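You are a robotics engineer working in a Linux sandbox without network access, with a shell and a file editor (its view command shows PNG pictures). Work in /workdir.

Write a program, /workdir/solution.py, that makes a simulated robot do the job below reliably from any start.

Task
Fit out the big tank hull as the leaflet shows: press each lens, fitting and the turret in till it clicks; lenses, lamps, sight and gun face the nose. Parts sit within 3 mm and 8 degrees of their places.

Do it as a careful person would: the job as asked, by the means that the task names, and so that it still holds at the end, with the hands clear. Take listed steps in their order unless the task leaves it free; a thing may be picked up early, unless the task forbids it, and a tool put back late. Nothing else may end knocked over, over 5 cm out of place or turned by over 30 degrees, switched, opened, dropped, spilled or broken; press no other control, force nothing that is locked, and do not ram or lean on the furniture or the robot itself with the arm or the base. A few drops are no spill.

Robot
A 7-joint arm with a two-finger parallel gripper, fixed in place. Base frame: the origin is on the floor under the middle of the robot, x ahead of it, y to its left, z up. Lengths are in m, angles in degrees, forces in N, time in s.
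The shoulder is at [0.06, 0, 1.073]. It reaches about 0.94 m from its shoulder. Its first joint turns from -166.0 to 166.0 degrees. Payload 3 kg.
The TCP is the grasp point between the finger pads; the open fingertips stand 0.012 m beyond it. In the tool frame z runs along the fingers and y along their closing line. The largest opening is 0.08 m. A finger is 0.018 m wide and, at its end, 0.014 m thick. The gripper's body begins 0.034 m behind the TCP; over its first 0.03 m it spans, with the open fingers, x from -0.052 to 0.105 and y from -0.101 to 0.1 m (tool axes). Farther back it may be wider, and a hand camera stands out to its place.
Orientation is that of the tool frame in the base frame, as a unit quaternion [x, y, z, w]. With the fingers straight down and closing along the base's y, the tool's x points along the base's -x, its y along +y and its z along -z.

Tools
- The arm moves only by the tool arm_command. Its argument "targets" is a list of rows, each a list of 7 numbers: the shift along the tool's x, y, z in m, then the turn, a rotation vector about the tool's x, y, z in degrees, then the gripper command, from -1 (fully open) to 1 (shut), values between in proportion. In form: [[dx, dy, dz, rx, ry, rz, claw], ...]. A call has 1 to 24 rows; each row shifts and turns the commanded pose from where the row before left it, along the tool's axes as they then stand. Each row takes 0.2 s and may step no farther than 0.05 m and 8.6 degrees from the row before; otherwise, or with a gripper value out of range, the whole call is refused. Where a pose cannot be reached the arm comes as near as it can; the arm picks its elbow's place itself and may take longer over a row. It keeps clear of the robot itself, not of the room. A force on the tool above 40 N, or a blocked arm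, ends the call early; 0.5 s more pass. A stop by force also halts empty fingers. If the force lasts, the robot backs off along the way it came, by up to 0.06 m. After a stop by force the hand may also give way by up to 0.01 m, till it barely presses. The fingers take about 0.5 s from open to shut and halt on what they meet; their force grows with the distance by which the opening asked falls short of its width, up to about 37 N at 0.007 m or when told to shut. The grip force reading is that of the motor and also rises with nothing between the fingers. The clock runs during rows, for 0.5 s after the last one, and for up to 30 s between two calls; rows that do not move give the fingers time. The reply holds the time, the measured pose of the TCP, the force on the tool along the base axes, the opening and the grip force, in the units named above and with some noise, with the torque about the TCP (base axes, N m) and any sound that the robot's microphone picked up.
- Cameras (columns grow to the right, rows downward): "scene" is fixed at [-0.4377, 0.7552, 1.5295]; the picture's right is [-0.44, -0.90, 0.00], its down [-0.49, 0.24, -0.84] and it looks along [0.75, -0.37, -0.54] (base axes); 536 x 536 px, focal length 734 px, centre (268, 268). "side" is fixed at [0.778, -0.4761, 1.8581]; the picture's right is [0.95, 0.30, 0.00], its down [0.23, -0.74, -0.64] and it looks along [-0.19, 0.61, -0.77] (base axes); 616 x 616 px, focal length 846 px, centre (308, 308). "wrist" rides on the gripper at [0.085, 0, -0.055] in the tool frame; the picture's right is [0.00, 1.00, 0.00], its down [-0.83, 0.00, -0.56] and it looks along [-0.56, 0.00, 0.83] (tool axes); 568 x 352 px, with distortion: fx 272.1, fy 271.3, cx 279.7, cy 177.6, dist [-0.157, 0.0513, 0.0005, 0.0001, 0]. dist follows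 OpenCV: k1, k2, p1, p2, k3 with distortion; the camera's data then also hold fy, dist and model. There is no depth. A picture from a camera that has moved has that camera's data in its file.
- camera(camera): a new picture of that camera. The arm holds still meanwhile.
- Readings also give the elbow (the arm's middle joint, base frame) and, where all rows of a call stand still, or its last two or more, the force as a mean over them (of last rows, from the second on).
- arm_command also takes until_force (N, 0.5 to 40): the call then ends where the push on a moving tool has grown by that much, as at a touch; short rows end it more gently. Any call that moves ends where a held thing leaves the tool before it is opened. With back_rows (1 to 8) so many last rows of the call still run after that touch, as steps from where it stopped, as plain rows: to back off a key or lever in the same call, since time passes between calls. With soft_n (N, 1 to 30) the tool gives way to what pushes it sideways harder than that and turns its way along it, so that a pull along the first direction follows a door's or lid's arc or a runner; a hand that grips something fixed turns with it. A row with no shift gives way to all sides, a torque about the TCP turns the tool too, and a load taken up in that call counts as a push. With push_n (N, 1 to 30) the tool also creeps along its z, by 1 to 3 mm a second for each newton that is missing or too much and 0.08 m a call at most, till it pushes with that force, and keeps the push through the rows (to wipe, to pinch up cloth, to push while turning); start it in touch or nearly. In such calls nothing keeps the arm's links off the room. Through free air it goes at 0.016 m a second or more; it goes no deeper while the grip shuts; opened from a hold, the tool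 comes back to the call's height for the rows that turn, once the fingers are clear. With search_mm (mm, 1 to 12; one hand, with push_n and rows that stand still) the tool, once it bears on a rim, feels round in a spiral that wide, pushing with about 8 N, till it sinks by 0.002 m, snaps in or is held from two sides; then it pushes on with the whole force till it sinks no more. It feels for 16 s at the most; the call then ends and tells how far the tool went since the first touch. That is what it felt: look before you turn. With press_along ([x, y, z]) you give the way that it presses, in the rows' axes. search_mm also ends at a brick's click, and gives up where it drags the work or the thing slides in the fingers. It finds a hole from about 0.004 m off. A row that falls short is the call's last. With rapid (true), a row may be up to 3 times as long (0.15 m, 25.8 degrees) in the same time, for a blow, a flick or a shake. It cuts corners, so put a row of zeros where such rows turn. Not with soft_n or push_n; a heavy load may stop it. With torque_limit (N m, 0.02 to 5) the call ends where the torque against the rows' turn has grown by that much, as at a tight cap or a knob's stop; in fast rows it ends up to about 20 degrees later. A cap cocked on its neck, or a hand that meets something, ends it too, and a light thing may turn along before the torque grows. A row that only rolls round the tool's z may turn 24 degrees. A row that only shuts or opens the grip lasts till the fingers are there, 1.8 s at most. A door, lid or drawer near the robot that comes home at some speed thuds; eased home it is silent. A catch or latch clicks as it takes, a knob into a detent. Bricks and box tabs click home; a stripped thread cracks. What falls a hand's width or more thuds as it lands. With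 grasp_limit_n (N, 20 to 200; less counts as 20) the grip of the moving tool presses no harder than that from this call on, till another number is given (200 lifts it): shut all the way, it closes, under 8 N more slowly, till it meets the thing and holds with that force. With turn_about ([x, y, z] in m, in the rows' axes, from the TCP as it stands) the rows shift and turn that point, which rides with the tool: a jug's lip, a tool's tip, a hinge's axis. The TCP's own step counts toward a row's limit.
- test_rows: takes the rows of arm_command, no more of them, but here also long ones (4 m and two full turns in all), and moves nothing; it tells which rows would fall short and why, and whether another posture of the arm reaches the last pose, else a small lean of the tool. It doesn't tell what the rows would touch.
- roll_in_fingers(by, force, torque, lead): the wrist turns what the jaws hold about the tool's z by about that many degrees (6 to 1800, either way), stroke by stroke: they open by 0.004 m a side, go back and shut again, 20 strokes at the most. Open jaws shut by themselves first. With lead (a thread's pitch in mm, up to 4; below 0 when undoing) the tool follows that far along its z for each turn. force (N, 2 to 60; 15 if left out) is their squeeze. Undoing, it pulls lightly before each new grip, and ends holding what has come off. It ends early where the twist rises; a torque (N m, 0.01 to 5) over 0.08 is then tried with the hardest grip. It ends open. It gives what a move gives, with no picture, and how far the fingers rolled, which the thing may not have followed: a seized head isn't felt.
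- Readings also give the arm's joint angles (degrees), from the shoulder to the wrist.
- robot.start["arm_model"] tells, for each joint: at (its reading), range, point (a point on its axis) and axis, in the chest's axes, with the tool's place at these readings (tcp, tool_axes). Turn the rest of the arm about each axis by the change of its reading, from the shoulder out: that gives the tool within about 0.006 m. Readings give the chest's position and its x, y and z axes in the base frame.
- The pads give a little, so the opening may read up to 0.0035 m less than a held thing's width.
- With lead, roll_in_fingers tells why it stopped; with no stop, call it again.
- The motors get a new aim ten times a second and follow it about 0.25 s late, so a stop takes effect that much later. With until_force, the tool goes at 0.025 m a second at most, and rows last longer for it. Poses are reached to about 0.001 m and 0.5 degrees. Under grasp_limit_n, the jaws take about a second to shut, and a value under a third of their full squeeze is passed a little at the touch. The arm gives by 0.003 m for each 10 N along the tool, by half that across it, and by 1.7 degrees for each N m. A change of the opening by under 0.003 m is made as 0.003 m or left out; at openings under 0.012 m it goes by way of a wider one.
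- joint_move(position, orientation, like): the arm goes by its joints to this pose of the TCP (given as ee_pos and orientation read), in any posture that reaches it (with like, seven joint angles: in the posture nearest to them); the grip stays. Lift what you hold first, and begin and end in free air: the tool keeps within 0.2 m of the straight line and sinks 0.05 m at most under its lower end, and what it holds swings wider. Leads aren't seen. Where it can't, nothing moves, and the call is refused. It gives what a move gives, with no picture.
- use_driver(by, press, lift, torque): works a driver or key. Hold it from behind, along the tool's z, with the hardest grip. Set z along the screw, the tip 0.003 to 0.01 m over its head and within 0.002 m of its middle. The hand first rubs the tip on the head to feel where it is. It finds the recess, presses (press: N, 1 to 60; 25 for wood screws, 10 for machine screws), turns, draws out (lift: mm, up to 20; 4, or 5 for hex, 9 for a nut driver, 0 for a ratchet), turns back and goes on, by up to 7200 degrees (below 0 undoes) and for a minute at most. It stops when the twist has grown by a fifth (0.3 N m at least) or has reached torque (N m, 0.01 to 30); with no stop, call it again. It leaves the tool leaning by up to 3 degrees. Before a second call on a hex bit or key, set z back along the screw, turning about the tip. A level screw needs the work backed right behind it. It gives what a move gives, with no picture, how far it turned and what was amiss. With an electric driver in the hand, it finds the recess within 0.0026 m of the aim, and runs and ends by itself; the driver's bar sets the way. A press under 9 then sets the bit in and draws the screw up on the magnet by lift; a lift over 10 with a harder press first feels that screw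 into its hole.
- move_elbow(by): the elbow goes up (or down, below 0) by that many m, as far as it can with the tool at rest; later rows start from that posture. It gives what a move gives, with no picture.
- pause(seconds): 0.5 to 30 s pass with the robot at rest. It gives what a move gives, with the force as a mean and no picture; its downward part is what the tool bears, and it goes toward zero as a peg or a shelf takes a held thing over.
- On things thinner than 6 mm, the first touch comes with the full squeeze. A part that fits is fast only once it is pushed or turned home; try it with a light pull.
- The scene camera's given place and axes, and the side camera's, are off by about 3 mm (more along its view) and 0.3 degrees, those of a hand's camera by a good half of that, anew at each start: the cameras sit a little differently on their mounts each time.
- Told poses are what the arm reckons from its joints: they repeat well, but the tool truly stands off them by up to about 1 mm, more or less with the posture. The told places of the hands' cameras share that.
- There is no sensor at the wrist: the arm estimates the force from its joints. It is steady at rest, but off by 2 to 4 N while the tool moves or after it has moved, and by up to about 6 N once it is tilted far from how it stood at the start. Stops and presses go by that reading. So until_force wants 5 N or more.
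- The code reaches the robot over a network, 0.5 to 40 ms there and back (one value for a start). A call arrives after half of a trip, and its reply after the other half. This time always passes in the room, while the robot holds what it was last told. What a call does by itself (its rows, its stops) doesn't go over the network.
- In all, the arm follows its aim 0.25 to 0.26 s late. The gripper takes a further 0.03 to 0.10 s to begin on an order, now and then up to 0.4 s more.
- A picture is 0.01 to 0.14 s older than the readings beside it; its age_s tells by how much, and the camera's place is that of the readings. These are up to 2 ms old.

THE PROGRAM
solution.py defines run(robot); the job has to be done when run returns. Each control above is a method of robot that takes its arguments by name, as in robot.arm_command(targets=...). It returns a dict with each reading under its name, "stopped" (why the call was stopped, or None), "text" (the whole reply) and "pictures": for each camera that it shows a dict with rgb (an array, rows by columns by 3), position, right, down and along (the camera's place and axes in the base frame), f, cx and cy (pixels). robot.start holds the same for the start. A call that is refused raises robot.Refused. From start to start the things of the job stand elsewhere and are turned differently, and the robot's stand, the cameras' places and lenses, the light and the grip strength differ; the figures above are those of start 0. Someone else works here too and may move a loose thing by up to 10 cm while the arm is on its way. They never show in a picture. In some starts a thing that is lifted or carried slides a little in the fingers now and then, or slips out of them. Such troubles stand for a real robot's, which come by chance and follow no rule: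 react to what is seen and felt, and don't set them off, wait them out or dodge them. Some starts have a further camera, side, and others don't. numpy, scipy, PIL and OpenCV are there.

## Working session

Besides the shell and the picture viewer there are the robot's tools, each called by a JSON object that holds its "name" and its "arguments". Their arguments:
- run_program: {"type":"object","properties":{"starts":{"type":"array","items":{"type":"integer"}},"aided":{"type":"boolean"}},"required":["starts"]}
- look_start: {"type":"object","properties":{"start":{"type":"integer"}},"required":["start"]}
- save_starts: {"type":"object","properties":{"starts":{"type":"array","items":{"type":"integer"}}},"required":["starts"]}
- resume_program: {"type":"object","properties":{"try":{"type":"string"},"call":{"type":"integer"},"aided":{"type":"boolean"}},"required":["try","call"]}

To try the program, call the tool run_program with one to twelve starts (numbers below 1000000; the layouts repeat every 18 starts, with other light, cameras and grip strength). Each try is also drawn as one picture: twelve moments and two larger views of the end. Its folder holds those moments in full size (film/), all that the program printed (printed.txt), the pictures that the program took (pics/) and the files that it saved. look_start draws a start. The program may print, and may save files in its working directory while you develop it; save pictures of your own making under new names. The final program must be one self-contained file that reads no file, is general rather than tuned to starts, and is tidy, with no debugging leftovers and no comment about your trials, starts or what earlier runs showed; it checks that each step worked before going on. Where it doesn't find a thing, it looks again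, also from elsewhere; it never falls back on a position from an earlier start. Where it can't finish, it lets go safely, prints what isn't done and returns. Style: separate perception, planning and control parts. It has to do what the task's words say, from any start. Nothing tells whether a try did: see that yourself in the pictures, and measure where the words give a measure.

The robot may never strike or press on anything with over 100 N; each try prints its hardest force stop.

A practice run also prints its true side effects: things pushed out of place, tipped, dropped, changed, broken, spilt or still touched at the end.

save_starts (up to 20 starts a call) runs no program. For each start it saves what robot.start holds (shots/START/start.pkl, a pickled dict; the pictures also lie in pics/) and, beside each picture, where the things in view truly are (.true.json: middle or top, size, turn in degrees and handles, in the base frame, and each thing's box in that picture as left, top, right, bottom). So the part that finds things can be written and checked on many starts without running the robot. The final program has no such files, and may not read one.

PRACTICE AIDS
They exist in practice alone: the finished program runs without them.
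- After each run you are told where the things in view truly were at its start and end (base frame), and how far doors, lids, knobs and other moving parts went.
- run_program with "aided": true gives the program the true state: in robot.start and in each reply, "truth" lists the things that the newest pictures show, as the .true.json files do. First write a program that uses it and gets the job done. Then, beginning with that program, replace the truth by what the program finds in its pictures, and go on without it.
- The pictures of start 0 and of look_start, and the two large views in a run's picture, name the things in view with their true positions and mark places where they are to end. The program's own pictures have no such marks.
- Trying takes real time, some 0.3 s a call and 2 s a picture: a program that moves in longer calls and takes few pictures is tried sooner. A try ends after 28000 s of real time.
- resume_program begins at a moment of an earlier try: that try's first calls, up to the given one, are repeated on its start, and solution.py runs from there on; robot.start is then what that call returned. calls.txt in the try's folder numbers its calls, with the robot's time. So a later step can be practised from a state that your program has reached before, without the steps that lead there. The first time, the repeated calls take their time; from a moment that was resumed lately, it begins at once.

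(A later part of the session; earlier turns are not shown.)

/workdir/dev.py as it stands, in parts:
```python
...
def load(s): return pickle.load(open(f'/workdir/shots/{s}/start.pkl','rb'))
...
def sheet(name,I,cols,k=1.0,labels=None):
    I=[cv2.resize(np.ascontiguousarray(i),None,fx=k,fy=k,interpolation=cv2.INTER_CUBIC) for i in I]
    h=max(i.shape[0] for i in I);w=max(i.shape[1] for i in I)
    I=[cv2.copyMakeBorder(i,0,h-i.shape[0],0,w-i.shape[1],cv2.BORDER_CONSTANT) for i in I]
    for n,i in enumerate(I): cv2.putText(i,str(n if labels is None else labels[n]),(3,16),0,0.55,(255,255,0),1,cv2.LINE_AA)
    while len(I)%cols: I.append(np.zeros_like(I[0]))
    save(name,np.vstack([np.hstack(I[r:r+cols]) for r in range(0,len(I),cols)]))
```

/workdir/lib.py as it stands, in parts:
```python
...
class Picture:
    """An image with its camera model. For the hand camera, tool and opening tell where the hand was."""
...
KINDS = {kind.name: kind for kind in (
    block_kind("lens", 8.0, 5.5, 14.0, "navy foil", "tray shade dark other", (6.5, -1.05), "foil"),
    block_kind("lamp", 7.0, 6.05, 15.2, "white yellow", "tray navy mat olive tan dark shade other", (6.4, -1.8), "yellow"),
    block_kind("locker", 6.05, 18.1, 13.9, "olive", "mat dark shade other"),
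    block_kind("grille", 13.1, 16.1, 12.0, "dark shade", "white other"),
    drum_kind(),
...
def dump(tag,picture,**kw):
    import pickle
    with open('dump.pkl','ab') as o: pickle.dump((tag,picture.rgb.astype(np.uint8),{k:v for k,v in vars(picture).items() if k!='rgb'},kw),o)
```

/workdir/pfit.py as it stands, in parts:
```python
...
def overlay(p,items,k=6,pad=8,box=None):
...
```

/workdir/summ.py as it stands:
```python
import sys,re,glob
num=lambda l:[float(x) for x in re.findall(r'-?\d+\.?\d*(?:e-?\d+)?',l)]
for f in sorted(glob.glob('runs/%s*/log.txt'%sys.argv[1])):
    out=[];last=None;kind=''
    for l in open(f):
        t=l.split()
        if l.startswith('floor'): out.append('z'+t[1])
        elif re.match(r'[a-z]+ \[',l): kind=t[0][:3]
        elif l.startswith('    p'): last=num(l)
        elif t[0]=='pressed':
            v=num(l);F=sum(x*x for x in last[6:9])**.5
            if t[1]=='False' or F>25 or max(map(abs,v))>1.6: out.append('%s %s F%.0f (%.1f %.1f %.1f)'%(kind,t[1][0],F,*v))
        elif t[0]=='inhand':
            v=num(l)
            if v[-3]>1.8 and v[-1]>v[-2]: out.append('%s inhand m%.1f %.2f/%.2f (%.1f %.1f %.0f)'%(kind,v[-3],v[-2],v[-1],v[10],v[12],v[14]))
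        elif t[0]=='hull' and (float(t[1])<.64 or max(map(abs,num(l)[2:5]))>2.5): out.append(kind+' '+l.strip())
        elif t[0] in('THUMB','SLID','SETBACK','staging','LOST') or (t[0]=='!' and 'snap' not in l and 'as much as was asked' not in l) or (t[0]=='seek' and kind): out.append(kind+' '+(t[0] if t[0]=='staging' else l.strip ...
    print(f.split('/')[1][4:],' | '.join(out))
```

{"name": "run_program", "arguments": {"starts": [72,73,74,75,76,77,78,79,82,83,85,89]}}

```text
start 72: the program ran to its end; ended at 334 s after 339 calls; force stops 0; side effects: none; picture: runs/019_start72/film.png
truly, at the start (base frame, m): big tank hull middle [0.57, 0.363, 0.769], turned -37.0 degrees; foil lens block middle [0.358, 0.473, 0.752], turned -61.0 degrees; foil lens block middle [0.647, 0.147, 0.752], turned -51.0 degrees; model headlamp middle [0.326, 0.541, 0.753], turned -73.0 degrees; model headlamp middle [0.69, 0.105, 0.753], turned -35.0 degrees; big stowage locker middle [0.43, 0.507, 0.752], turned -62.0 degrees; big stowage locker middle [0.693, 0.2, 0.752], turned -49.0 degrees; engine grille middle [0.394, 0.584, 0.752], turned -70.0 degrees; engine grille middle [0.751, 0.248, 0.752], turned -41.0 degrees; model fuel drum middle [0.505, 0.548, 0.756], turned -59.0 degrees; model fuel drum middle [0.8, 0.295, 0.756], turned -50.0 degrees; big gun turret middle [0.822, 0.16, 0.767], turned -45.0 degrees; foil gun sight middle [0.734, 0.057, 0.753], turned -50.0 degrees; round cupola middle [0.471, 0.621, 0.751], turned -65.0 degrees; blue kitting tray middle [0.415, 0.55, 0.747], turned -65.0 degrees
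truly, at the end (base frame, m): big tank hull middle [0.57, 0.363, 0.769], turned -37.0 degrees; foil lens block middle [0.514, 0.333, 0.8], turned -38.0 degrees; foil lens block middle [0.555, 0.301, 0.8], turned -37.0 degrees; model headlamp middle [0.481, 0.323, 0.8], turned -38.0 degrees; model headlamp middle [0.554, 0.267, 0.8], turned -37.0 degrees; big stowage locker middle [0.529, 0.392, 0.801], turned -38.0 degrees; big stowage locker middle [0.609, 0.331, 0.801], turned -38.0 degrees; engine grille middle [0.588, 0.422, 0.8], turned -37.0 degrees; engine grille middle [0.623, 0.396, 0.8], turned -38.0 degrees; model fuel drum middle [0.616, 0.457, 0.797], turned 143.0 degrees; model fuel drum middle [0.649, 0.432, 0.797], turned -38.0 degrees; big gun turret middle [0.535, 0.317, 0.804], turned -37.0 degrees; foil gun sight middle [0.549, 0.354, 0.827], turned -38.0 degrees; round cupola middle [0.581, 0.36, 0.825], turned -70.0 degrees; blue kitting tray middle [0.415, 0.55, 0.747], turned -65.0 degrees; leaflet middle [0.794, 0.554, 0.883], turned -46.0 degrees
missing: []

start 73: the program ran to its end; ended at 364 s after 346 calls; force stops 0; side effects: none; picture: runs/019_start73/film.png
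truly, at the start (base frame, m): big tank hull middle [0.606, 0.281, 0.769], turned 131.0 degrees; foil lens block middle [0.457, 0.378, 0.752], turned -45.0 degrees; foil lens block middle [0.647, 0.105, 0.752], turned -48.0 degrees; model headlamp middle [0.408, 0.434, 0.753], turned -57.0 degrees; model headlamp middle [0.691, 0.065, 0.753], turned -32.0 degrees; big stowage locker middle [0.517, 0.431, 0.752], turned -46.0 degrees; big stowage locker middle [0.69, 0.161, 0.752], turned -46.0 degrees; engine grille middle [0.461, 0.495, 0.752], turned -54.0 degrees; engine grille middle [0.746, 0.211, 0.752], turned -38.0 degrees; model fuel drum middle [0.578, 0.491, 0.756], turned -43.0 degrees; model fuel drum middle [0.792, 0.26, 0.756], turned -47.0 degrees; big gun turret middle [0.82, 0.127, 0.767], turned -42.0 degrees; foil gun sight middle [0.738, 0.02, 0.753], turned -47.0 degrees; round cupola middle [0.525, 0.551, 0.751], turned -49.0 degrees; blue kitting tray middle [0.765, 0.14, 0.747], turned -42.0 degrees
truly, at the end (base frame, m): big tank hull middle [0.608, 0.282, 0.769], turned 131.0 degrees; foil lens block middle [0.635, 0.339, 0.8], turned 131.0 degrees; foil lens block middle [0.669, 0.3, 0.8], turned 131.0 degrees; model headlamp middle [0.643, 0.373, 0.8], turned 131.0 degrees; model headlamp middle [0.703, 0.303, 0.8], turned 131.0 degrees; big stowage locker middle [0.577, 0.321, 0.801], turned -49.0 degrees; big stowage locker middle [0.642, 0.245, 0.801], turned -49.0 degrees; engine grille middle [0.55, 0.261, 0.8], turned -49.0 degrees; engine grille middle [0.578, 0.227, 0.8], turned -50.0 degrees; model fuel drum middle [0.516, 0.231, 0.797], turned 131.0 degrees; model fuel drum middle [0.544, 0.199, 0.797], turned -50.0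 degrees; big gun turret middle [0.652, 0.319, 0.804], turned 131.0 degrees; foil gun sight middle [0.63, 0.286, 0.827], turned 131.0 degrees; round cupola middle [0.598, 0.287, 0.825], turned -64.0 degrees; blue kitting tray middle [0.765, 0.14, 0.747], turned -42.0 degrees; blue kitting tray middle [0.491, 0.468, 0.747], turned -49.0 degrees
missing: []

start 74: the program ran to its end; ended at 386 s after 408 calls; force stops 0; side effects: none; picture: runs/019_start74/film.png
truly, at the start (base frame, m): big tank hull middle [0.26, 0.604, 0.769], turned 10.0 degrees; foil lens block middle [0.07, 0.523, 0.752], turned 5.0 degrees; foil lens block middle [0.46, 0.489, 0.752], turned 0.0 degrees; model headlamp middle [-0.005, 0.521, 0.753], turned -7.0 degrees; model headlamp middle [0.52, 0.495, 0.753], turned 16.0 degrees; big stowage locker middle [0.069, 0.603, 0.752], turned 4.0 degrees; big stowage locker middle [0.448, 0.558, 0.752], turned 2.0 degrees; engine grille middle [-0.016, 0.601, 0.752], turned -4.0 degrees; engine grille middle [0.449, 0.634, 0.752], turned 10.0 degrees; model fuel drum middle [0.062, 0.688, 0.756], turned 7.0 degrees; model fuel drum middle [0.444, 0.701, 0.756], turned 1.0 degrees; big gun turret middle [0.562, 0.632, 0.767], turned 6.0 degrees; foil gun sight middle [0.585, 0.498, 0.753], turned 1.0 degrees; round cupola middle [-0.018, 0.686, 0.751], turned 1.0 degrees; blue kitting tray middle [0.024, 0.607, 0.747], turned 1.0 degrees
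truly, at the end (base frame, m): big tank hull middle [0.26, 0.603, 0.769], turned 10.0 degrees; foil lens block middle [0.244, 0.541, 0.8], turned 10.0 degrees; foil lens block middle [0.296, 0.551, 0.8], turned 9.0 degrees; model headlamp middle [0.23, 0.51, 0.8], turned 10.0 degrees; model headlamp middle [0.32, 0.527, 0.8], turned 10.0 degrees; big stowage locker middle [0.211, 0.592, 0.801], turned 10.0 degrees; big stowage locker middle [0.31, 0.61, 0.801], turned 10.0 degrees; engine grille middle [0.228, 0.656, 0.8], turned 11.0 degrees; engine grille middle [0.271, 0.664, 0.8], turned 10.0 degrees; model fuel drum middle [0.221, 0.701, 0.797], turned 10.0 degrees; model fuel drum middle [0.262, 0.708, 0.797], turned 10.0 degrees; big gun turret middle [0.27, 0.546, 0.804], turned 10.0 degrees; foil gun sight middle [0.252, 0.582, 0.827], turned 10.0 degrees; round cupola middle [0.27, 0.609, 0.825], turned -49.0 degrees; leaflet middle [0.234, 0.857, 0.883], turned 2.0 degrees; blue kitting tray middle [0.024, 0.607, 0.747], turned 1.0 degrees
Setback: the turret did not go in
Setback: the turret was not where it had been
missing: []

start 75: the program ran to its end; ended at 324 s after 340 calls; force stops 0; side effects: none; picture: runs/019_start75/film.png
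truly, at the start (base frame, m): big tank hull middle [0.609, 0.222, 0.769], turned -47.0 degrees; foil lens block middle [0.364, 0.304, 0.752], turned -40.0 degrees; foil lens block middle [0.663, 0.001, 0.752], turned -43.0 degrees; model headlamp middle [0.31, 0.356, 0.753], turned -52.0 degrees; model headlamp middle [0.711, -0.035, 0.753], turned -27.0 degrees; big stowage locker middle [0.42, 0.361, 0.752], turned -41.0 degrees; big stowage locker middle [0.702, 0.06, 0.752], turned -41.0 degrees; engine grille middle [0.359, 0.42, 0.752], turned -49.0 degrees; engine grille middle [0.753, 0.115, 0.752], turned -33.0 degrees; model fuel drum middle [0.475, 0.425, 0.756], turned -38.0 degrees; model fuel drum middle [0.796, 0.168, 0.756], turned -42.0 degrees; big gun turret middle [0.835, 0.037, 0.767], turned -37.0 degrees; foil gun sight middle [0.762, -0.077, 0.753], turned -42.0 degrees; round cupola middle [0.418, 0.481, 0.751], turned -44.0 degrees
truly, at the end (base frame, m): big tank hull middle [0.609, 0.222, 0.769], turned -47.0 degrees; foil lens block middle [0.549, 0.201, 0.8], turned -47.0 degrees; foil lens block middle [0.585, 0.163, 0.8], turned -47.0 degrees; model headlamp middle [0.515, 0.197, 0.8], turned -47.0 degrees; model headlamp middle [0.578, 0.129, 0.8], turned -47.0 degrees; big stowage locker middle [0.574, 0.257, 0.801], turned -47.0 degrees; big stowage locker middle [0.642, 0.184, 0.801], turned -47.0 degrees; engine grille middle [0.637, 0.277, 0.8], turned -47.0 degrees; engine grille middle [0.667, 0.245, 0.8], turned -47.0 degrees; model fuel drum middle [0.67, 0.307, 0.797], turned -47.0 degrees; model fuel drum middle [0.699, 0.277, 0.797], turned -46.0 degrees; big gun turret middle [0.567, 0.182, 0.804], turned -47.0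 degrees; foil gun sight middle [0.587, 0.216, 0.827], turned -47.0 degrees; round cupola middle [0.62, 0.217, 0.825], turned -46.0 degrees; leaflet middle [0.773, 0.438, 0.883], turned -42.0 degrees; blue kitting tray middle [0.779, 0.046, 0.747], turned -37.0 degrees
missing: []

start 76: the program ran to its end; ended at 514 s after 441 calls; force stops 0; side effects: none; picture: runs/019_start76/film.png
truly, at the start (base frame, m): big tank hull middle [0.663, 0.305, 0.769], turned 124.0 degrees; foil lens block middle [0.452, 0.383, 0.752], turned -53.0 degrees; foil lens block middle [0.718, 0.12, 0.752], turned -46.0 degrees; model headlamp middle [0.411, 0.446, 0.753], turned -65.0 degrees; model headlamp middle [0.764, 0.081, 0.753], turned -30.0 degrees; big stowage locker middle [0.519, 0.427, 0.752], turned -54.0 degrees; big stowage locker middle [0.76, 0.177, 0.752], turned -44.0 degrees; engine grille middle [0.472, 0.498, 0.752], turned -62.0 degrees; engine grille middle [0.814, 0.229, 0.752], turned -36.0 degrees; model fuel drum middle [0.587, 0.477, 0.756], turned -51.0 degrees; model fuel drum middle [0.859, 0.28, 0.756], turned -45.0 degrees; big gun turret middle [0.891, 0.147, 0.767], turned -40.0 degrees; foil gun sight middle [0.812, 0.037, 0.753], turned -45.0 degrees; round cupola middle [0.543, 0.544, 0.751], turned -57.0 degrees; blue kitting tray middle [0.498, 0.467, 0.747], turned -57.0 degrees
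truly, at the end (base frame, m): big tank hull middle [0.663, 0.305, 0.769], turned 124.0 degrees; foil lens block middle [0.696, 0.36, 0.8], turned 125.0 degrees; foil lens block middle [0.726, 0.317, 0.8], turned 125.0 degrees; model headlamp middle [0.708, 0.392, 0.8], turned 125.0 degrees; model headlamp middle [0.76, 0.316, 0.8], turned 124.0 degrees; big stowage locker middle [0.636, 0.348, 0.802], turned -56.0 degrees; big stowage locker middle [0.693, 0.265, 0.802], turned -55.0 degrees; engine grille middle [0.603, 0.291, 0.8], turned -56.0 degrees; engine grille middle [0.628, 0.255, 0.8], turned -56.0 degrees; model fuel drum middle [0.566, 0.265, 0.797], turned 124.0 degrees; model fuel drum middle [0.59, 0.23, 0.797], turned -55.0 degrees; big gun turret middle [0.711, 0.338, 0.804], turned 125.0 degrees; foil gun sight middle [0.812, 0.037, 0.753], turned -45.0 degrees; round cupola middle [0.543, 0.544, 0.751], turned -57.0 degrees; leaflet middle [0.871, 0.485, 0.883], turned -43.0 degrees; blue kitting tray middle [0.836, 0.159, 0.747], turned -40.0 degrees
Setback: the drum has moved in the fingers
Setback: no loose turret was found
missing: ['turret', 'cupola', 'sight']

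start 77: the program ran to its end; ended at 351 s after 360 calls; force stops 0; side effects: none; picture: runs/019_start77/film.png
truly, at the start (base frame, m): big tank hull middle [0.321, 0.624, 0.769], turned 5.0 degrees; foil lens block middle [0.163, 0.49, 0.752], turned 13.0 degrees; foil lens block middle [0.493, 0.509, 0.752], turned -13.0 degrees; model headlamp middle [0.089, 0.478, 0.753], turned 1.0 degrees; model headlamp middle [0.553, 0.502, 0.753], turned 3.0 degrees; big stowage locker middle [0.15, 0.569, 0.752], turned 12.0 degrees; big stowage locker middle [0.496, 0.579, 0.752], turned -11.0 degrees; engine grille middle [0.066, 0.555, 0.752], turned 4.0 degrees; engine grille middle [0.513, 0.653, 0.752], turned -3.0 degrees; model fuel drum middle [0.131, 0.652, 0.756], turned 15.0 degrees; model fuel drum middle [0.523, 0.72, 0.756], turned -12.0 degrees; big gun turret middle [0.623, 0.627, 0.767], turned -7.0 degrees; foil gun sight middle [0.617, 0.491, 0.753], turned -12.0 degrees; round cupola middle [0.052, 0.639, 0.751], turned 9.0 degrees; blue kitting tray middle [0.104, 0.567, 0.747], turned 9.0 degrees
truly, at the end (base frame, m): big tank hull middle [0.321, 0.624, 0.769], turned 5.0 degrees; foil lens block middle [0.3, 0.563, 0.8], turned 5.0 degrees; foil lens block middle [0.352, 0.568, 0.8], turned 5.0 degrees; model headlamp middle [0.283, 0.534, 0.8], turned 5.0 degrees; model headlamp middle [0.374, 0.542, 0.8], turned 5.0 degrees; big stowage locker middle [0.271, 0.617, 0.801], turned 5.0 degrees; big stowage locker middle [0.371, 0.626, 0.801], turned 5.0 degrees; engine grille middle [0.294, 0.679, 0.8], turned 5.0 degrees; engine grille middle [0.337, 0.683, 0.8], turned 5.0 degrees; model fuel drum middle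 [0.29, 0.724, 0.797], turned 5.0 degrees; model fuel drum middle [0.332, 0.728, 0.797], turned 5.0 degrees; big gun turret middle [0.326, 0.566, 0.804], turned 6.0 degrees; foil gun sight middle [0.312, 0.603, 0.827], turned 5.0 degrees; round cupola middle [0.331, 0.629, 0.825], turned -34.0 degrees; leaflet middle [0.297, 0.865, 0.883], turned 2.0 degrees; blue kitting tray middle [0.104, 0.567, 0.747], turned 9.0 degrees
missing: []

start 78: the program ran to its end; ended at 347 s after 356 calls; force stops 0; side effects: none; picture: runs/019_start78/film.png
truly, at the start (base frame, m): big tank hull middle [0.635, -0.21, 0.769], turned -79.0 degrees; foil lens block middle [0.591, 0.001, 0.752], turned -80.0 degrees; foil lens block middle [0.522, -0.379, 0.752], turned -97.0 degrees; model headlamp middle [0.583, 0.075, 0.753], turned -92.0 degrees; model headlamp middle [0.522, -0.439, 0.753], turned -81.0 degrees; big stowage locker middle [0.67, 0.009, 0.752], turned -81.0 degrees; big stowage locker middle [0.592, -0.375, 0.752], turned -95.0 degrees; engine grille middle [0.662, 0.094, 0.752], turned -89.0 degrees; engine grille middle [0.667, -0.384, 0.752], turned -87.0 degrees; model fuel drum middle [0.754, 0.023, 0.756], turned -78.0 degrees; model fuel drum middle [0.735, -0.387, 0.756], turned -96.0 degrees; big gun turret middle [0.653, -0.496, 0.767], turned -91.0 degrees; foil gun sight middle [0.518, -0.504, 0.753], turned -96.0 degrees; round cupola middle [0.746, 0.102, 0.751], turned -84.0 degrees; blue kitting tray middle [0.671, 0.054, 0.747], turned -84.0 degrees; blue kitting tray middle [0.627, -0.446, 0.747], turned -91.0 degrees
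truly, at the end (base frame, m): big tank hull middle [0.636, -0.21, 0.769], turned -79.0 degrees; foil lens block middle [0.574, -0.195, 0.8], turned -80.0 degrees; foil lens block middle [0.583, -0.246, 0.8], turned -79.0 degrees; model headlamp middle [0.543, -0.18, 0.8], turned -79.0 degrees; model headlamp middle [0.559, -0.271, 0.8], turned -80.0 degrees; big stowage locker middle [0.624, -0.16, 0.801], turned -80.0 degrees; big stowage locker middle [0.643, -0.259, 0.801], turned -79.0 degrees; engine grille middle [0.689, -0.177, 0.8], turned -79.0 degrees; engine grille middle [0.697, -0.221, 0.8], turned -79.0 degrees; model fuel drum middle [0.733, -0.17, 0.797], turned 101.0 degrees; model fuel drum middle [0.741, -0.211, 0.797], turned -80.0 degrees; big gun turret middle [0.579, -0.22, 0.804], turned -80.0 degrees; foil gun sight middle [0.614, -0.202, 0.827], turned -80.0 degrees; round cupola middle [0.642, -0.22, 0.825], turned -136.0 degrees; blue kitting tray middle [0.627, -0.446, 0.747], turned -91.0 degrees; leaflet middle [0.921, -0.186, 0.883], turned -90.0 degrees
Setback: the grille has moved in the fingers
missing: []

start 79: the program ran to its end; ended at 355 s after 360 calls; force stops 0; side effects: none; picture: runs/019_start79/film.png
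truly, at the start (base frame, m): big tank hull middle [0.654, 0.384, 0.769], turned -51.0 degrees; foil lens block middle [0.454, 0.45, 0.752], turned -24.0 degrees; foil lens block middle [0.718, 0.153, 0.752], turned -52.0 degrees; model headlamp middle [0.388, 0.485, 0.753], turned -36.0 degrees; model headlamp middle [0.76, 0.109, 0.753], turned -36.0 degrees; big stowage locker middle [0.492, 0.52, 0.752], turned -25.0 degrees; big stowage locker middle [0.765, 0.205, 0.752], turned -50.0 degrees; engine grille middle [0.417, 0.56, 0.752], turned -33.0 degrees; engine grille middle [0.825, 0.251, 0.752], turned -42.0 degrees; model fuel drum middle [0.527, 0.598, 0.756], turned -22.0 degrees; model fuel drum middle [0.875, 0.297, 0.756], turned -51.0 degrees; big gun turret middle [0.893, 0.162, 0.767], turned -46.0 degrees; foil gun sight middle [0.803, 0.061, 0.753], turned -51.0 degrees; round cupola middle [0.457, 0.635, 0.751], turned -28.0 degrees
truly, at the end (base frame, m): big tank hull middle [0.652, 0.382, 0.769], turned -51.0 degrees; foil lens block middle [0.59, 0.366, 0.8], turned -51.0 degrees; foil lens block middle [0.623, 0.325, 0.8], turned -51.0 degrees; model headlamp middle [0.556, 0.364, 0.8], turned -52.0 degrees; model headlamp middle [0.614, 0.292, 0.8], turned -51.0 degrees; big stowage locker middle [0.619, 0.42, 0.801], turned -51.0 degrees; big stowage locker middle [0.682, 0.342, 0.801], turned -52.0 degrees; engine grille middle [0.683, 0.435, 0.8], turned -51.0 degrees; engine grille middle [0.711, 0.401, 0.8], turned -51.0 degrees; model fuel drum middle [0.719, 0.463, 0.797], turned -51.0 degrees; model fuel drum middle [0.745, 0.43, 0.797], turned -52.0 degrees; big gun turret middle [0.607, 0.346, 0.804], turned -51.0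 degrees; foil gun sight middle [0.63, 0.378, 0.827], turned -51.0 degrees; round cupola middle [0.662, 0.376, 0.825], turned -29.0 degrees; leaflet middle [0.824, 0.545, 0.883], turned -47.0 degrees; blue kitting tray middle [0.455, 0.546, 0.747], turned -28.0 degrees
missing: []

start 82: the program ran to its end; ended at 452 s after 402 calls; force stops 0; side effects: none; picture: runs/019_start82/film.png
truly, at the start (base frame, m): big tank hull middle [0.669, 0.305, 0.769], turned 149.0 degrees; foil lens block middle [0.463, 0.387, 0.752], turned -35.0 degrees; foil lens block middle [0.7, 0.066, 0.752], turned -51.0 degrees; model headlamp middle [0.405, 0.434, 0.753], turned -47.0 degrees; model headlamp middle [0.742, 0.023, 0.753], turned -35.0 degrees; big stowage locker middle [0.513, 0.449, 0.752], turned -36.0 degrees; big stowage locker middle [0.746, 0.119, 0.752], turned -49.0 degrees; engine grille middle [0.447, 0.503, 0.752], turned -44.0 degrees; engine grille middle [0.804, 0.166, 0.752], turned -41.0 degrees; model fuel drum middle [0.563, 0.519, 0.756], turned -33.0 degrees; model fuel drum middle [0.854, 0.213, 0.756], turned -50.0 degrees; big gun turret middle [0.874, 0.078, 0.767], turned -45.0 degrees; foil gun sight middle [0.786, -0.025, 0.753], turned -50.0 degrees; round cupola middle [0.501, 0.569, 0.751], turned -39.0 degrees
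truly, at the end (base frame, m): big tank hull middle [0.669, 0.305, 0.769], turned 148.0 degrees; foil lens block middle [0.677, 0.368, 0.8], turned 149.0 degrees; foil lens block middle [0.721, 0.34, 0.8], turned 149.0 degrees; model headlamp middle [0.674, 0.402, 0.8], turned 149.0 degrees; model headlamp middle [0.753, 0.354, 0.8], turned 148.0 degrees; big stowage locker middle [0.627, 0.333, 0.801], turned -31.0 degrees; big stowage locker middle [0.713, 0.28, 0.801], turned -32.0 degrees; engine grille middle [0.62, 0.267, 0.8], turned -31.0 degrees; engine grille middle [0.657, 0.244, 0.8], turned -32.0 degrees; model fuel drum middle [0.597, 0.228, 0.797], turned -31.0 degrees; model fuel drum middle [0.633, 0.206, 0.797], turned -32.0 degrees; big gun turret middle [0.699, 0.354, 0.804], turned 148.0 degrees; foil gun sight middle [0.688, 0.316, 0.827], turned 148.0 degrees; round cupola middle [0.657, 0.307, 0.825], turned -70.0 degrees; leaflet middle [0.826, 0.472, 0.883], turned -45.0 degrees; blue kitting tray middle [0.481, 0.481, 0.747], turned -39.0 degrees
missing: []

start 83: the program ran to its end; ended at 361 s after 363 calls; force stops 0; side effects: none; picture: runs/019_start83/film.png
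truly, at the start (base frame, m): big tank hull middle [0.674, 0.337, 0.769], turned -44.0 degrees; foil lens block middle [0.491, 0.422, 0.752], turned -45.0 degrees; foil lens block middle [0.723, 0.161, 0.752], turned -45.0 degrees; model headlamp middle [0.441, 0.478, 0.753], turned -57.0 degrees; model headlamp middle [0.77, 0.123, 0.753], turned -29.0 degrees; big stowage locker middle [0.551, 0.475, 0.752], turned -46.0 degrees; big stowage locker middle [0.763, 0.219, 0.752], turned -43.0 degrees; engine grille middle [0.494, 0.538, 0.752], turned -54.0 degrees; engine grille middle [0.816, 0.272, 0.752], turned -35.0 degrees; model fuel drum middle [0.611, 0.535, 0.756], turned -43.0 degrees; model fuel drum middle [0.86, 0.324, 0.756], turned -44.0 degrees; big gun turret middle [0.895, 0.192, 0.767], turned -39.0 degrees; foil gun sight middle [0.819, 0.08, 0.753], turned -44.0 degrees; round cupola middle [0.558, 0.595, 0.751], turned -49.0 degrees; blue kitting tray middle [0.525, 0.512, 0.747], turned -49.0 degrees
truly, at the end (base frame, m): big tank hull middle [0.671, 0.334, 0.769], turned -44.0 degrees; foil lens block middle [0.612, 0.31, 0.8], turned -44.0 degrees; foil lens block middle [0.649, 0.274, 0.8], turned -44.0 degrees; model headlamp middle [0.578, 0.304, 0.8], turned -44.0 degrees; model headlamp middle [0.644, 0.24, 0.8], turned -44.0 degrees; big stowage locker middle [0.633, 0.367, 0.801], turned -44.0 degrees; big stowage locker middle [0.706, 0.297, 0.801], turned -44.0 degrees; engine grille middle [0.695, 0.39, 0.8], turned -44.0 degrees; engine grille middle [0.727, 0.36, 0.8], turned -45.0 degrees; model fuel drum middle [0.727, 0.422, 0.797], turned -44.0 degrees; model fuel drum middle [0.758, 0.393, 0.797], turned -45.0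 degrees; big gun turret middle [0.631, 0.292, 0.804], turned -44.0 degrees; foil gun sight middle [0.649, 0.327, 0.827], turned -44.0 degrees; round cupola middle [0.682, 0.329, 0.825], turned -48.0 degrees; blue kitting tray middle [0.839, 0.202, 0.747], turned -39.0 degrees; blue kitting tray middle [0.525, 0.512, 0.747], turned -49.0 degrees
Setback: the lens was not where it had been
Setback: the lens was not where it had been
missing: []

start 85: the program ran to its end; ended at 443 s after 411 calls; force stops 0; side effects: none; picture: runs/019_start85/film.png
truly, at the start (base frame, m): big tank hull middle [0.636, 0.348, 0.769], turned 124.0 degrees; foil lens block middle [0.406, 0.448, 0.752], turned -57.0 degrees; foil lens block middle [0.698, 0.172, 0.752], turned -66.0 degrees; model headlamp middle [0.37, 0.513, 0.753], turned -69.0 degrees; model headlamp middle [0.728, 0.12, 0.753], turned -50.0 degrees; big stowage locker middle [0.476, 0.487, 0.752], turned -58.0 degrees; big stowage locker middle [0.756, 0.211, 0.752], turned -64.0 degrees; engine grille middle [0.435, 0.561, 0.752], turned -66.0 degrees; engine grille middle [0.825, 0.242, 0.752], turned -56.0 degrees; model fuel drum middle [0.548, 0.533, 0.756], turned -55.0 degrees; model fuel drum middle [0.884, 0.275, 0.756], turned -65.0 degrees; big gun turret middle [0.87, 0.139, 0.767], turned -60.0 degrees; foil gun sight middle [0.758, 0.062, 0.753], turned -65.0 degrees; round cupola middle [0.509, 0.603, 0.751], turned -61.0 degrees; blue kitting tray middle [0.458, 0.529, 0.747], turned -61.0 degrees
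truly, at the end (base frame, m): big tank hull middle [0.635, 0.348, 0.769], turned 124.0 degrees; foil lens block middle [0.669, 0.402, 0.8], turned 124.0 degrees; foil lens block middle [0.698, 0.359, 0.8], turned 124.0 degrees; model headlamp middle [0.681, 0.435, 0.8], turned 124.0 degrees; model headlamp middle [0.732, 0.359, 0.8], turned 124.0 degrees; big stowage locker middle [0.609, 0.391, 0.801], turned -56.0 degrees; big stowage locker middle [0.665, 0.308, 0.801], turned -56.0 degrees; engine grille middle [0.575, 0.334, 0.8], turned -55.0 degrees; engine grille middle [0.599, 0.298, 0.8], turned -56.0 degrees; model fuel drum middle [0.538, 0.308, 0.797], turned -56.0 degrees; model fuel drum middle [0.562, 0.273, 0.797], turned 124.0 degrees; big gun turret middle [0.683, 0.381, 0.804], turned 124.0 degrees; foil gun sight middle [0.658, 0.35, 0.827], turned 124.0 degrees; round cupola middle [0.625, 0.355, 0.825], turned -85.0 degrees; leaflet middle [0.826, 0.543, 0.883], turned -45.0 degrees; blue kitting tray middle [0.458, 0.529, 0.747], turned -61.0 degrees
Setback: the turret could not be lined up
missing: []

start 89: the program ran to its end; ended at 329 s after 340 calls; force stops 0; side effects: none; picture: runs/019_start89/film.png
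truly, at the start (base frame, m): big tank hull middle [0.623, 0.342, 0.769], turned -41.0 degrees; foil lens block middle [0.444, 0.389, 0.752], turned -45.0 degrees; foil lens block middle [0.68, 0.156, 0.752], turned -45.0 degrees; model headlamp middle [0.395, 0.446, 0.753], turned -57.0 degrees; model headlamp middle [0.726, 0.118, 0.753], turned -29.0 degrees; big stowage locker middle [0.504, 0.441, 0.752], turned -46.0 degrees; big stowage locker middle [0.72, 0.214, 0.752], turned -43.0 degrees; engine grille middle [0.449, 0.505, 0.752], turned -54.0 degrees; engine grille middle [0.774, 0.267, 0.752], turned -35.0 degrees; model fuel drum middle [0.565, 0.5, 0.756], turned -43.0 degrees; model fuel drum middle [0.818, 0.318, 0.756], turned -44.0 degrees; big gun turret middle [0.852, 0.186, 0.767], turned -39.0 degrees; foil gun sight middle [0.775, 0.075, 0.753], turned -44.0 degrees; round cupola middle [0.513, 0.561, 0.751], turned -49.0 degrees; blue kitting tray middle [0.479, 0.478, 0.747], turned -49.0 degrees
truly, at the end (base frame, m): big tank hull middle [0.623, 0.342, 0.769], turned -41.0 degrees; foil lens block middle [0.565, 0.315, 0.8], turned -41.0 degrees; foil lens block middle [0.604, 0.281, 0.8], turned -41.0 degrees; model headlamp middle [0.532, 0.307, 0.8], turned -40.0 degrees; model headlamp middle [0.601, 0.247, 0.8], turned -41.0 degrees; big stowage locker middle [0.583, 0.373, 0.801], turned 139.0 degrees; big stowage locker middle [0.659, 0.307, 0.801], turned -40.0 degrees; engine grille middle [0.644, 0.4, 0.8], turned -41.0 degrees; engine grille middle [0.677, 0.371, 0.8], turned -41.0 degrees; model fuel drum middle [0.674, 0.433, 0.797], turned 139.0 degrees; model fuel drum middle [0.706, 0.406, 0.797], turned -41.0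 degrees; big gun turret middle [0.584, 0.299, 0.804], turned -42.0 degrees; foil gun sight middle [0.601, 0.335, 0.827], turned -41.0 degrees; round cupola middle [0.634, 0.338, 0.825], turned -50.0 degrees; blue kitting tray middle [0.479, 0.478, 0.747], turned -49.0 degrees; blue kitting tray middle [0.797, 0.197, 0.747], turned -39.0 degrees
missing: []
```

```bash
cd /workdir; python3 summ.py 019 | cut -c1-900; for s in 74 76 85; do echo == $s; sed -n '/^turret/,/^cupola/p' runs/019_start$s/log.txt | cut -c1-150 | awk '!/^    p/ || NR%3==0' | grep -v "stock" | head -48; done
```

```text
start72 z741.7
start73 z742.1
start74 z741.2 | tur inhand m3.9 0.28/0.30 (6.4 -3.6 2) | tur F F30 (1.4 -4.4 6.9) | tur F F32 (-0.6 1.2 8.0) | tur F F31 (0.1 -3.4 6.6) | tur SETBACK the turret did not go in | tur SETBACK the turret was not where it had been
start75 z741.4
start76 z741.2 | dru inhand m1.9 0.45/0.69 (-0.5 1.1 1) | dru SETBACK the drum has moved in the fingers | tur staging | tur ! None pop, pop | tur THUMB False [0.1 0.0 3.9] | tur SETBACK no loose turret was found
start77 z741.3 | tur staging
start78 z741.6 | gri inhand m4.0 0.69/0.92 (-0.6 2.8 -1) | gri SETBACK the grille has moved in the fingers | tur T F30 (-0.3 0.1 -0.1)
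start79 z741.5 | tur staging
start82 z741.8 | len staging | lam staging | tur staging | tur hull 0.621 214 [0.288 0.150 0.110] z 742.2 | cup T F19 (2.5 0.1 0.4) | sig staging
start83 z740.9 | len SETBACK the lens was not where it had been | len staging | len SETBACK the lens was not where it had been | tur staging | tur hull 0.483 207 [1.7 0.9 -0.5] z 740.9 | tur hull 0.743 226 [-3.1 -4.0 -0.5] z 740.9
start85 z741.3 | gri inhand m4.8 0.79/0.81 (2.4 0.1 11) | tur staging | tur hull 0.546 227 [0.556 -0.874 0.942] z 742.1 | tur hull 0.555 227 [0.570 -0.876 0.975] z 742.1 | tur seek hull None None None | tur seek hull None None None | tur seek hull 0.777 [0.638 0.349 0.741] 124 | tur inhand m3.9 0.43/0.45 (1.1 -0.3 -2) | tur hull 0.593 226 [-1.380 0.203 0.843] z 741.9 | tur hull 0.597 226 [-1.383 0.206 0.864] z 741.9 | tur seek hull None None None | tur seek hull None None None | tur seek hull 0.767 [0.637 0.348 0.740] 124 | tur hull 0.575 221 [-0.9 1.0 1.6] z 741.5 | tur hull 0.572 222 [-0.9 1.0 1.7] z 741.5 | tur seek hull None None None | tur seek hull None None None | tur seek hull 0.79 [0.636 0.349 0.741] 125 | tur hull 0.584 245 [0.3 0.8 1.7] z 742.4 | tur hull 0.584 245 [0.3 0.8 1.8] z 742.4 | tur seek hull None None None | tur seek hull None None None | tur seek hull 0.758 [0.638 
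start89 z741.7
== 74
turret [557.5 679.0 745.2] (18, 0.0545, 31)
  close look 0.63 0.731 0.148 [556.9 679.3 745.2] 5.66 [40.7 60.5 14.2 68.9 20.8 32.3 -66.2]
  gripped 53.9 [-0.500 -0.213 -0.461] [0.070 -0.128 0.336] [-2.7 -1.9 2.7]
  inhand 0.605 38 [0.410 -0.119 0.407] [-0.215 1.090 -0.166] 0.763 38 [6.4 -0.1 -3.6] [-0.1 2.2 -0.1] 3.94 0.275 0.305
  hull 0.744 164 [-0.473 -1.274 0.119] z 741.7
  lined up 1.34 0.391 [39.6 30.9 33.9 125.9 32.5 1.3 -67.1]
    p [0.0 0.0 -3.2] [0.7 -0.9 -1.8] [0.3 -2.0 2.6] 53
    p [0.1 -1.1 -8.0] [0.9 -4.1 -4.7] [-0.3 -7.4 8.7] 53
    p [-0.1 -3.3 -12.8] [1.0 -4.8 -5.3] [-0.5 -4.9 17.7] 53.3
    p [-0.2 -4.7 -17.6] [1.0 -4.8 -5.7] [0.1 -3.2 25.3] 53.3
    eased [1.3 -4.8 -5.8] [0.1 -0.5 1.9]
  pressed False [1.4 -4.4 6.9]
  inhand 0.547 64 [0.625 0.240 0.445] [0.466 -1.366 0.131] 0.524 103 [3.6 0.1 -2.1] [0.1 -16.3 -0.1] 28.2 0.287 0.223
  hull 0.71 162 [0.032 0.138 -0.218] z 741.5
  lined up 0.257 0.177 [41.7 30.5 31.9 125.3 34.4 2.9 -68.2]
    p [0.0 0.0 -4.8] [0.4 -0.4 -3.3] [0.8 -1.3 4.1] 53.3
    p [0.2 -0.4 -9.6] [0.7 -0.6 -3.5] [-0.2 -2.8 12.1] 53.3
    p [-0.1 -0.9 -14.4] [0.7 -0.7 -3.5] [-2.1 -2.7 22.2] 53.3
    p [-0.6 -1.8 -19.2] [0.4 -0.8 -4.1] [-2.6 -3.8 31.6] 53.3
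    eased [0.6 -1.6 -4.5] [-0.4 -0.6 2.2]
  pressed False [-0.6 1.2 8.0]
  inhand 0.521 48 [0.359 -0.011 0.335] [-0.000 -0.709 -0.058] 0.447 103 [3.8 0.1 -3.2] [0.0 -16.1 -0.0] 31.1 0.253 0.189
  hull 0.738 160 [0.125 -0.080 -0.077] z 741.4
  lined up 0.122 0.0965 [40.8 30.7 32.9 125.8 33.7 1.4 -67.4]
    p [0.0 0.0 -1.6] [-0.1 0.3 -2.2] [0.500 -0.700 -0.300] 53.3
    p [0.0 0.0 -6.4] [-0.3 0.0 -5.1] [-0.8 -1.5 4.6] 53.3
    p [-0.4 -0.4 -11.2] [-0.3 -0.7 -5.5] [-1.9 -2.8 13.8] 53.3
    p [-0.7 -1.3 -16.0] [-0.3 -0.8 -5.6] [-1.3 -1.3 22.9] 53.3
    p [-1.0 -2.0 -20.8] [-0.3 -0.9 -5.8] [-0.5 -3.5 30.4] 53.3
    eased [-0.4 -1.6 -5.7] [0.8 -1.1 3.5]
  pressed False [0.1 -3.4 6.6]
SETBACK the turret did not go in
  ! stopped in row 13: the force on the tool changed by as much as was asked; the commanded pose now lies on the row's line, as far along as the tool 
  set down [0.2 -0.1 1.8] [0.9 -2.4 0.5]
turret [556.9 679.3 745.2] (18, 0.0545, 31)
  close look 0.265 2.29 0.745 [556.2 681.5 745.3] 6.4 [39.5 61.1 16.1 68.4 18.3 32.3 -64.7]
SETBACK the turret was not where it had been
turret [555.4 694.0 745.2] (26, 0.0545, 31)
  close look 0.509 0.601 0.249 [555.5 694.5 745.5] 6.12 [41.0 63.7 15.8 63.7 16.2 34.0 -62.0]
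  gripped 53.9 [-0.420 -0.615 -0.906] [-0.077 -0.301 -0.087] [-0.800 -1.400 1.500]
  inhand 0.75 40 [0.235 0.031 -0.278] [0.033 0.176 0.100] 0.792 48 [0.025 0.050 -1.021] [0.116 -0.969 0.126] 0.756 0.354 0.376
  hull 0.741 158 [0.045 0.299 0.173] z 741.6
  lined up 0.331 0.0686 [39.2 30.7 33.9 126.4 28.6 1.0 -63.1]
    p [0.0 0.0 -1.6] [-0.1 -0.1 -1.6] [-0.300 -0.800 -0.400] 53.9
    p [0.0 0.0 -6.4] [-0.2 0.3 -6.6] [0.400 -0.200 -0.300] 53.9
    p [0.0 0.0 -11.2] [0.0 0.3 -10.6] [-1.4 0.7 1.8] 53.9
    p [-0.3 0.1 -16.0] [0.2 0.5 -10.8] [-2.4 -0.9 11.4] 53.9
  ! None snap
== 76
turret [922.5 183.3 745.6] None
  staging [802.5 183.3 745.4] 0.0064
  close look 0.58 1.24 0.0807 [922.9 184.4 745.5] -40.1 [-15.8 64.3 31.3 72.2 -6.0 28.2 -51.0]
  gripped 5.2 [-0.682 0.090 -0.976] [-0.287 0.011 0.037] [-1.000 1.300 0.800]
  ! stopped in row 18: the force on the tool changed by as much as was asked; the commanded pose now lies on the row's line, as far along as the tool 
  set down [-0.091 -0.828 0.074] [-0.400 -0.200 1.300]
turret [802.5 183.3 745.4] (7, 0.0545, 0)
  close look 0.85 1.33 0.0337 [801.9 182.1 745.4] -40 [4.8 57.4 14.0 65.9 -14.1 58.1 -29.6]
  gripped 54 [0.389 0.386 0.490] [0.256 -0.007 0.300] [0.700 0.900 -0.300]
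  inhand 0.858 106 [-0.058 -0.013 -0.844] [-0.057 0.105 -0.162] 0.858 106 [-0.026 -0.012 -0.866] [-0.059 0.118 -0.165] 0.0174 0.551 0.551
  hull 0.807 269 [-0.275 0.507 0.066] z 741.7
  lined up 0.656 0.146 [-8.4 49.2 43.3 92.3 -39.0 54.8 -165.7]
    p [0.0 0.0 -1.6] [0.5 0.3 -1.6] [-0.200 0.000 -0.200] 54
    p [0.0 0.0 -6.4] [0.5 0.4 -6.4] [-0.400 0.000 1.000] 54
    p [0.0 0.0 -11.2] [0.7 0.5 -11.2] [-1.9 0.9 -1.1] 54
    p [-0.3 0.0 -16.0] [0.8 0.5 -11.5] [-1.5 -0.6 8.5] 54
    p [-1.0 -0.3 -20.8] [1.1 0.4 -11.7] [-1.3 -0.8 15.4] 54
  ! None snap
    eased [1.2 0.0 -12.6] [-1.9 -0.5 4.4]
  pressed True [0.529 -0.009 -0.973]
  ! None pop, pop
  hull 0.782 560 [0.095 -0.116 -0.279] z 741.4
    p [0.0 0.0 -4.8] [-0.2 0.4 -3.6] [1.8 0.3 1.5] 0
    p [-0.1 -0.2 -9.6] [-0.1 0.4 -3.7] [-2.4 -1.9 10.9] 0
    p [-0.9 -0.8 -14.4] [-0.2 0.4 -3.8] [-3.7 -2.4 19.3] 0
    p [-1.8 -1.5 -19.2] [-0.2 0.4 -3.9] [-4.4 -2.7 25.8] 0
    eased [-0.1 0.1 -3.9] [-0.8 -3.0 3.6]
  THUMB False [0.1 0.0 3.9]
SETBACK no loose turret was found
== 85
turret [911.7 162.3 745.7] None
  staging [811.7 162.3 745.2] 0.0064
  close look 0.689 1.53 0.312 [910.4 163.1 745.6] -59.4 [4.2 58.0 6.0 69.1 0.7 40.3 -23.6]
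  gripped 5.3 [0.074 -0.328 0.134] [-0.256 0.008 -0.246] [0.300 1.300 -0.300]
  ! stopped in row 17: the force on the tool changed by as much as was asked; the commanded pose now lies on the row's line, as far along as the tool 
  set down [0.304 0.828 0.596] [-0.2 1.3 2.6]
turret [811.7 162.3 745.2] (3, 0.0545, 0)
  close look 0.672 0.562 0.295 [811.8 162.6 745.7] -105 [-4.2 61.8 27.3 62.3 -27.4 62.0 -142.0]
  gripped 54.2 [0.080 -0.285 0.278] [0.129 0.099 -0.222] [0.200 0.800 -0.900]
  inhand 0.562 105 [0.084 0.034 -0.102] [0.033 0.045 0.078] 0.571 105 [0.139 0.032 -0.129] [0.034 0.073 0.080] 0.0296 0.421 0.429
  hull 0.546 227 [0.556 -0.874 0.942] z 742.1
  hull 0.555 227 [0.570 -0.876 0.975] z 742.1
seek hull None None None
seek hull None None None
seek hull 0.777 [0.638 0.349 0.741] 124
  inhand 0.571 105 [0.122 0.021 -0.123] [0.050 0.048 0.065] 0.602 103 [1.131 0.119 -0.341] [0.0 -2.2 0.2] 3.94 0.427 0.447
  hull 0.593 226 [-1.380 0.203 0.843] z 741.9
  hull 0.597 226 [-1.383 0.206 0.864] z 741.9
seek hull None None None
seek hull None None None
seek hull 0.767 [0.637 0.348 0.740] 124
  inhand 0.571 105 [0.148 0.028 -0.128] [0.030 0.064 0.078] 0.581 105 [0.320 0.009 -0.213] [0.038 0.150 0.065] 0.1 0.429 0.436
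  hull 0.575 221 [-0.9 1.0 1.6] z 741.5
  hull 0.572 222 [-0.9 1.0 1.7] z 741.5
seek hull None None None
seek hull None None None
seek hull 0.79 [0.636 0.349 0.741] 125
  inhand 0.581 105 [0.148 0.033 -0.138] [0.040 0.062 0.081] 0.571 105 [0.232 0.027 -0.176] [0.044 0.105 0.080] 0.0467 0.433 0.426
  hull 0.584 245 [0.3 0.8 1.7] z 742.4
  hull 0.584 245 [0.3 0.8 1.8] z 742.4
seek hull None None None
seek hull None None None
seek hull 0.758 [0.638 0.349 0.740] 125
SETBACK the turret could not be lined up
  ! stopped in row 18: the force on the tool changed by as much as was asked; the commanded pose now lies on the row's line, as far along as the tool 
  set down [-0.227 0.876 0.001] [-0.700 -0.200 0.300]
turret [811.8 162.6 745.7] (3, 0.0545, 0)
  close look 0.739 1.04 0.368 [812.0 163.7 745.8] -105 [-4.7 61.2 27.8 63.7 -28.0 60.8 -141.3]
  gripped 54.2 [-0.152 -0.616 0.533] [0.160 0.325 -0.120] [-0.900 0.800 0.500]
  inhand 0.629 105 [-0.245 0.048 -0.235] [0.121 0.079 -0.300] 0.638 105 [-0.329 0.051 -0.213] [0.104 0.026 -0.319] 0.053 0.474 0.481
  hull 0.597 216 [-1.460 0.458 1.112] z 741.3
  hull 0.606 216 [-1.448 0.457 1.146] z 741.3
  lined up 2.04 0.682 [23.4 39.0 9.0 94.9 -7.7 47.2 1.2]
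    p [0.0 0.0 -3.2] [-0.1 -0.3 -2.4] [0.200 0.200 0.200] 54.2
    p [0.0 0.0 -8.0] [0.1 -0.1 -7.4] [0.200 0.300 -0.200] 54.2
    p [0.0 0.0 -12.8] [0.1 0.1 -10.6] [-0.5 -0.6 2.4] 54.2
    p [0.0 -0.0 -17.6] [0.2 0.1 -10.8] [-1.8 -0.6 10.0] 54.2
  ! None snap
```

```bash
cd /workdir; cat > dl.py <<'EOF'
from pfit import *
def loads(run,tags=None):
    for f in sorted(glob.glob('/workdir/runs/%s*/dump.pkl'%run)):
        s=int(f.split('start')[1].split('/')[0]);i=0
        with open(f,'rb') as o:
            while True:
                try: tag,rgb,v,kw=pickle.load(o)
                except EOFError: break
                p=Picture.__new__(Picture);p.__dict__.update(v);p.rgb=rgb.astype(np.float32)
                if tags is None or tag in tags: yield s,i,tag,p,kw
                i+=1
EOF
python3 - <<'EOF'
from dl import *
I=[]
for r in ('019_start85','019_start74'):
    L=[(t,p,kw) for s,i,t,p,kw in loads(r) if kw.get('kind')=='turret']
    print([t for t,p,kw in L])
    for t,p,kw in (L[1:3] if '85' in r else L[:4]): I.append(overlay(p,[(KINDS['turret'].edges,p.tool@kw['held'])],1,box=(0,0,568,352)))
dev.sheet('a',I,2)
EOF
```

```text
['gripped', 'gripped', 'inhand', 'inhand', 'inhand', 'inhand', 'gripped', 'inhand']
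['gripped', 'inhand', 'inhand', 'inhand', 'search', 'gripped', 'inhand']
```

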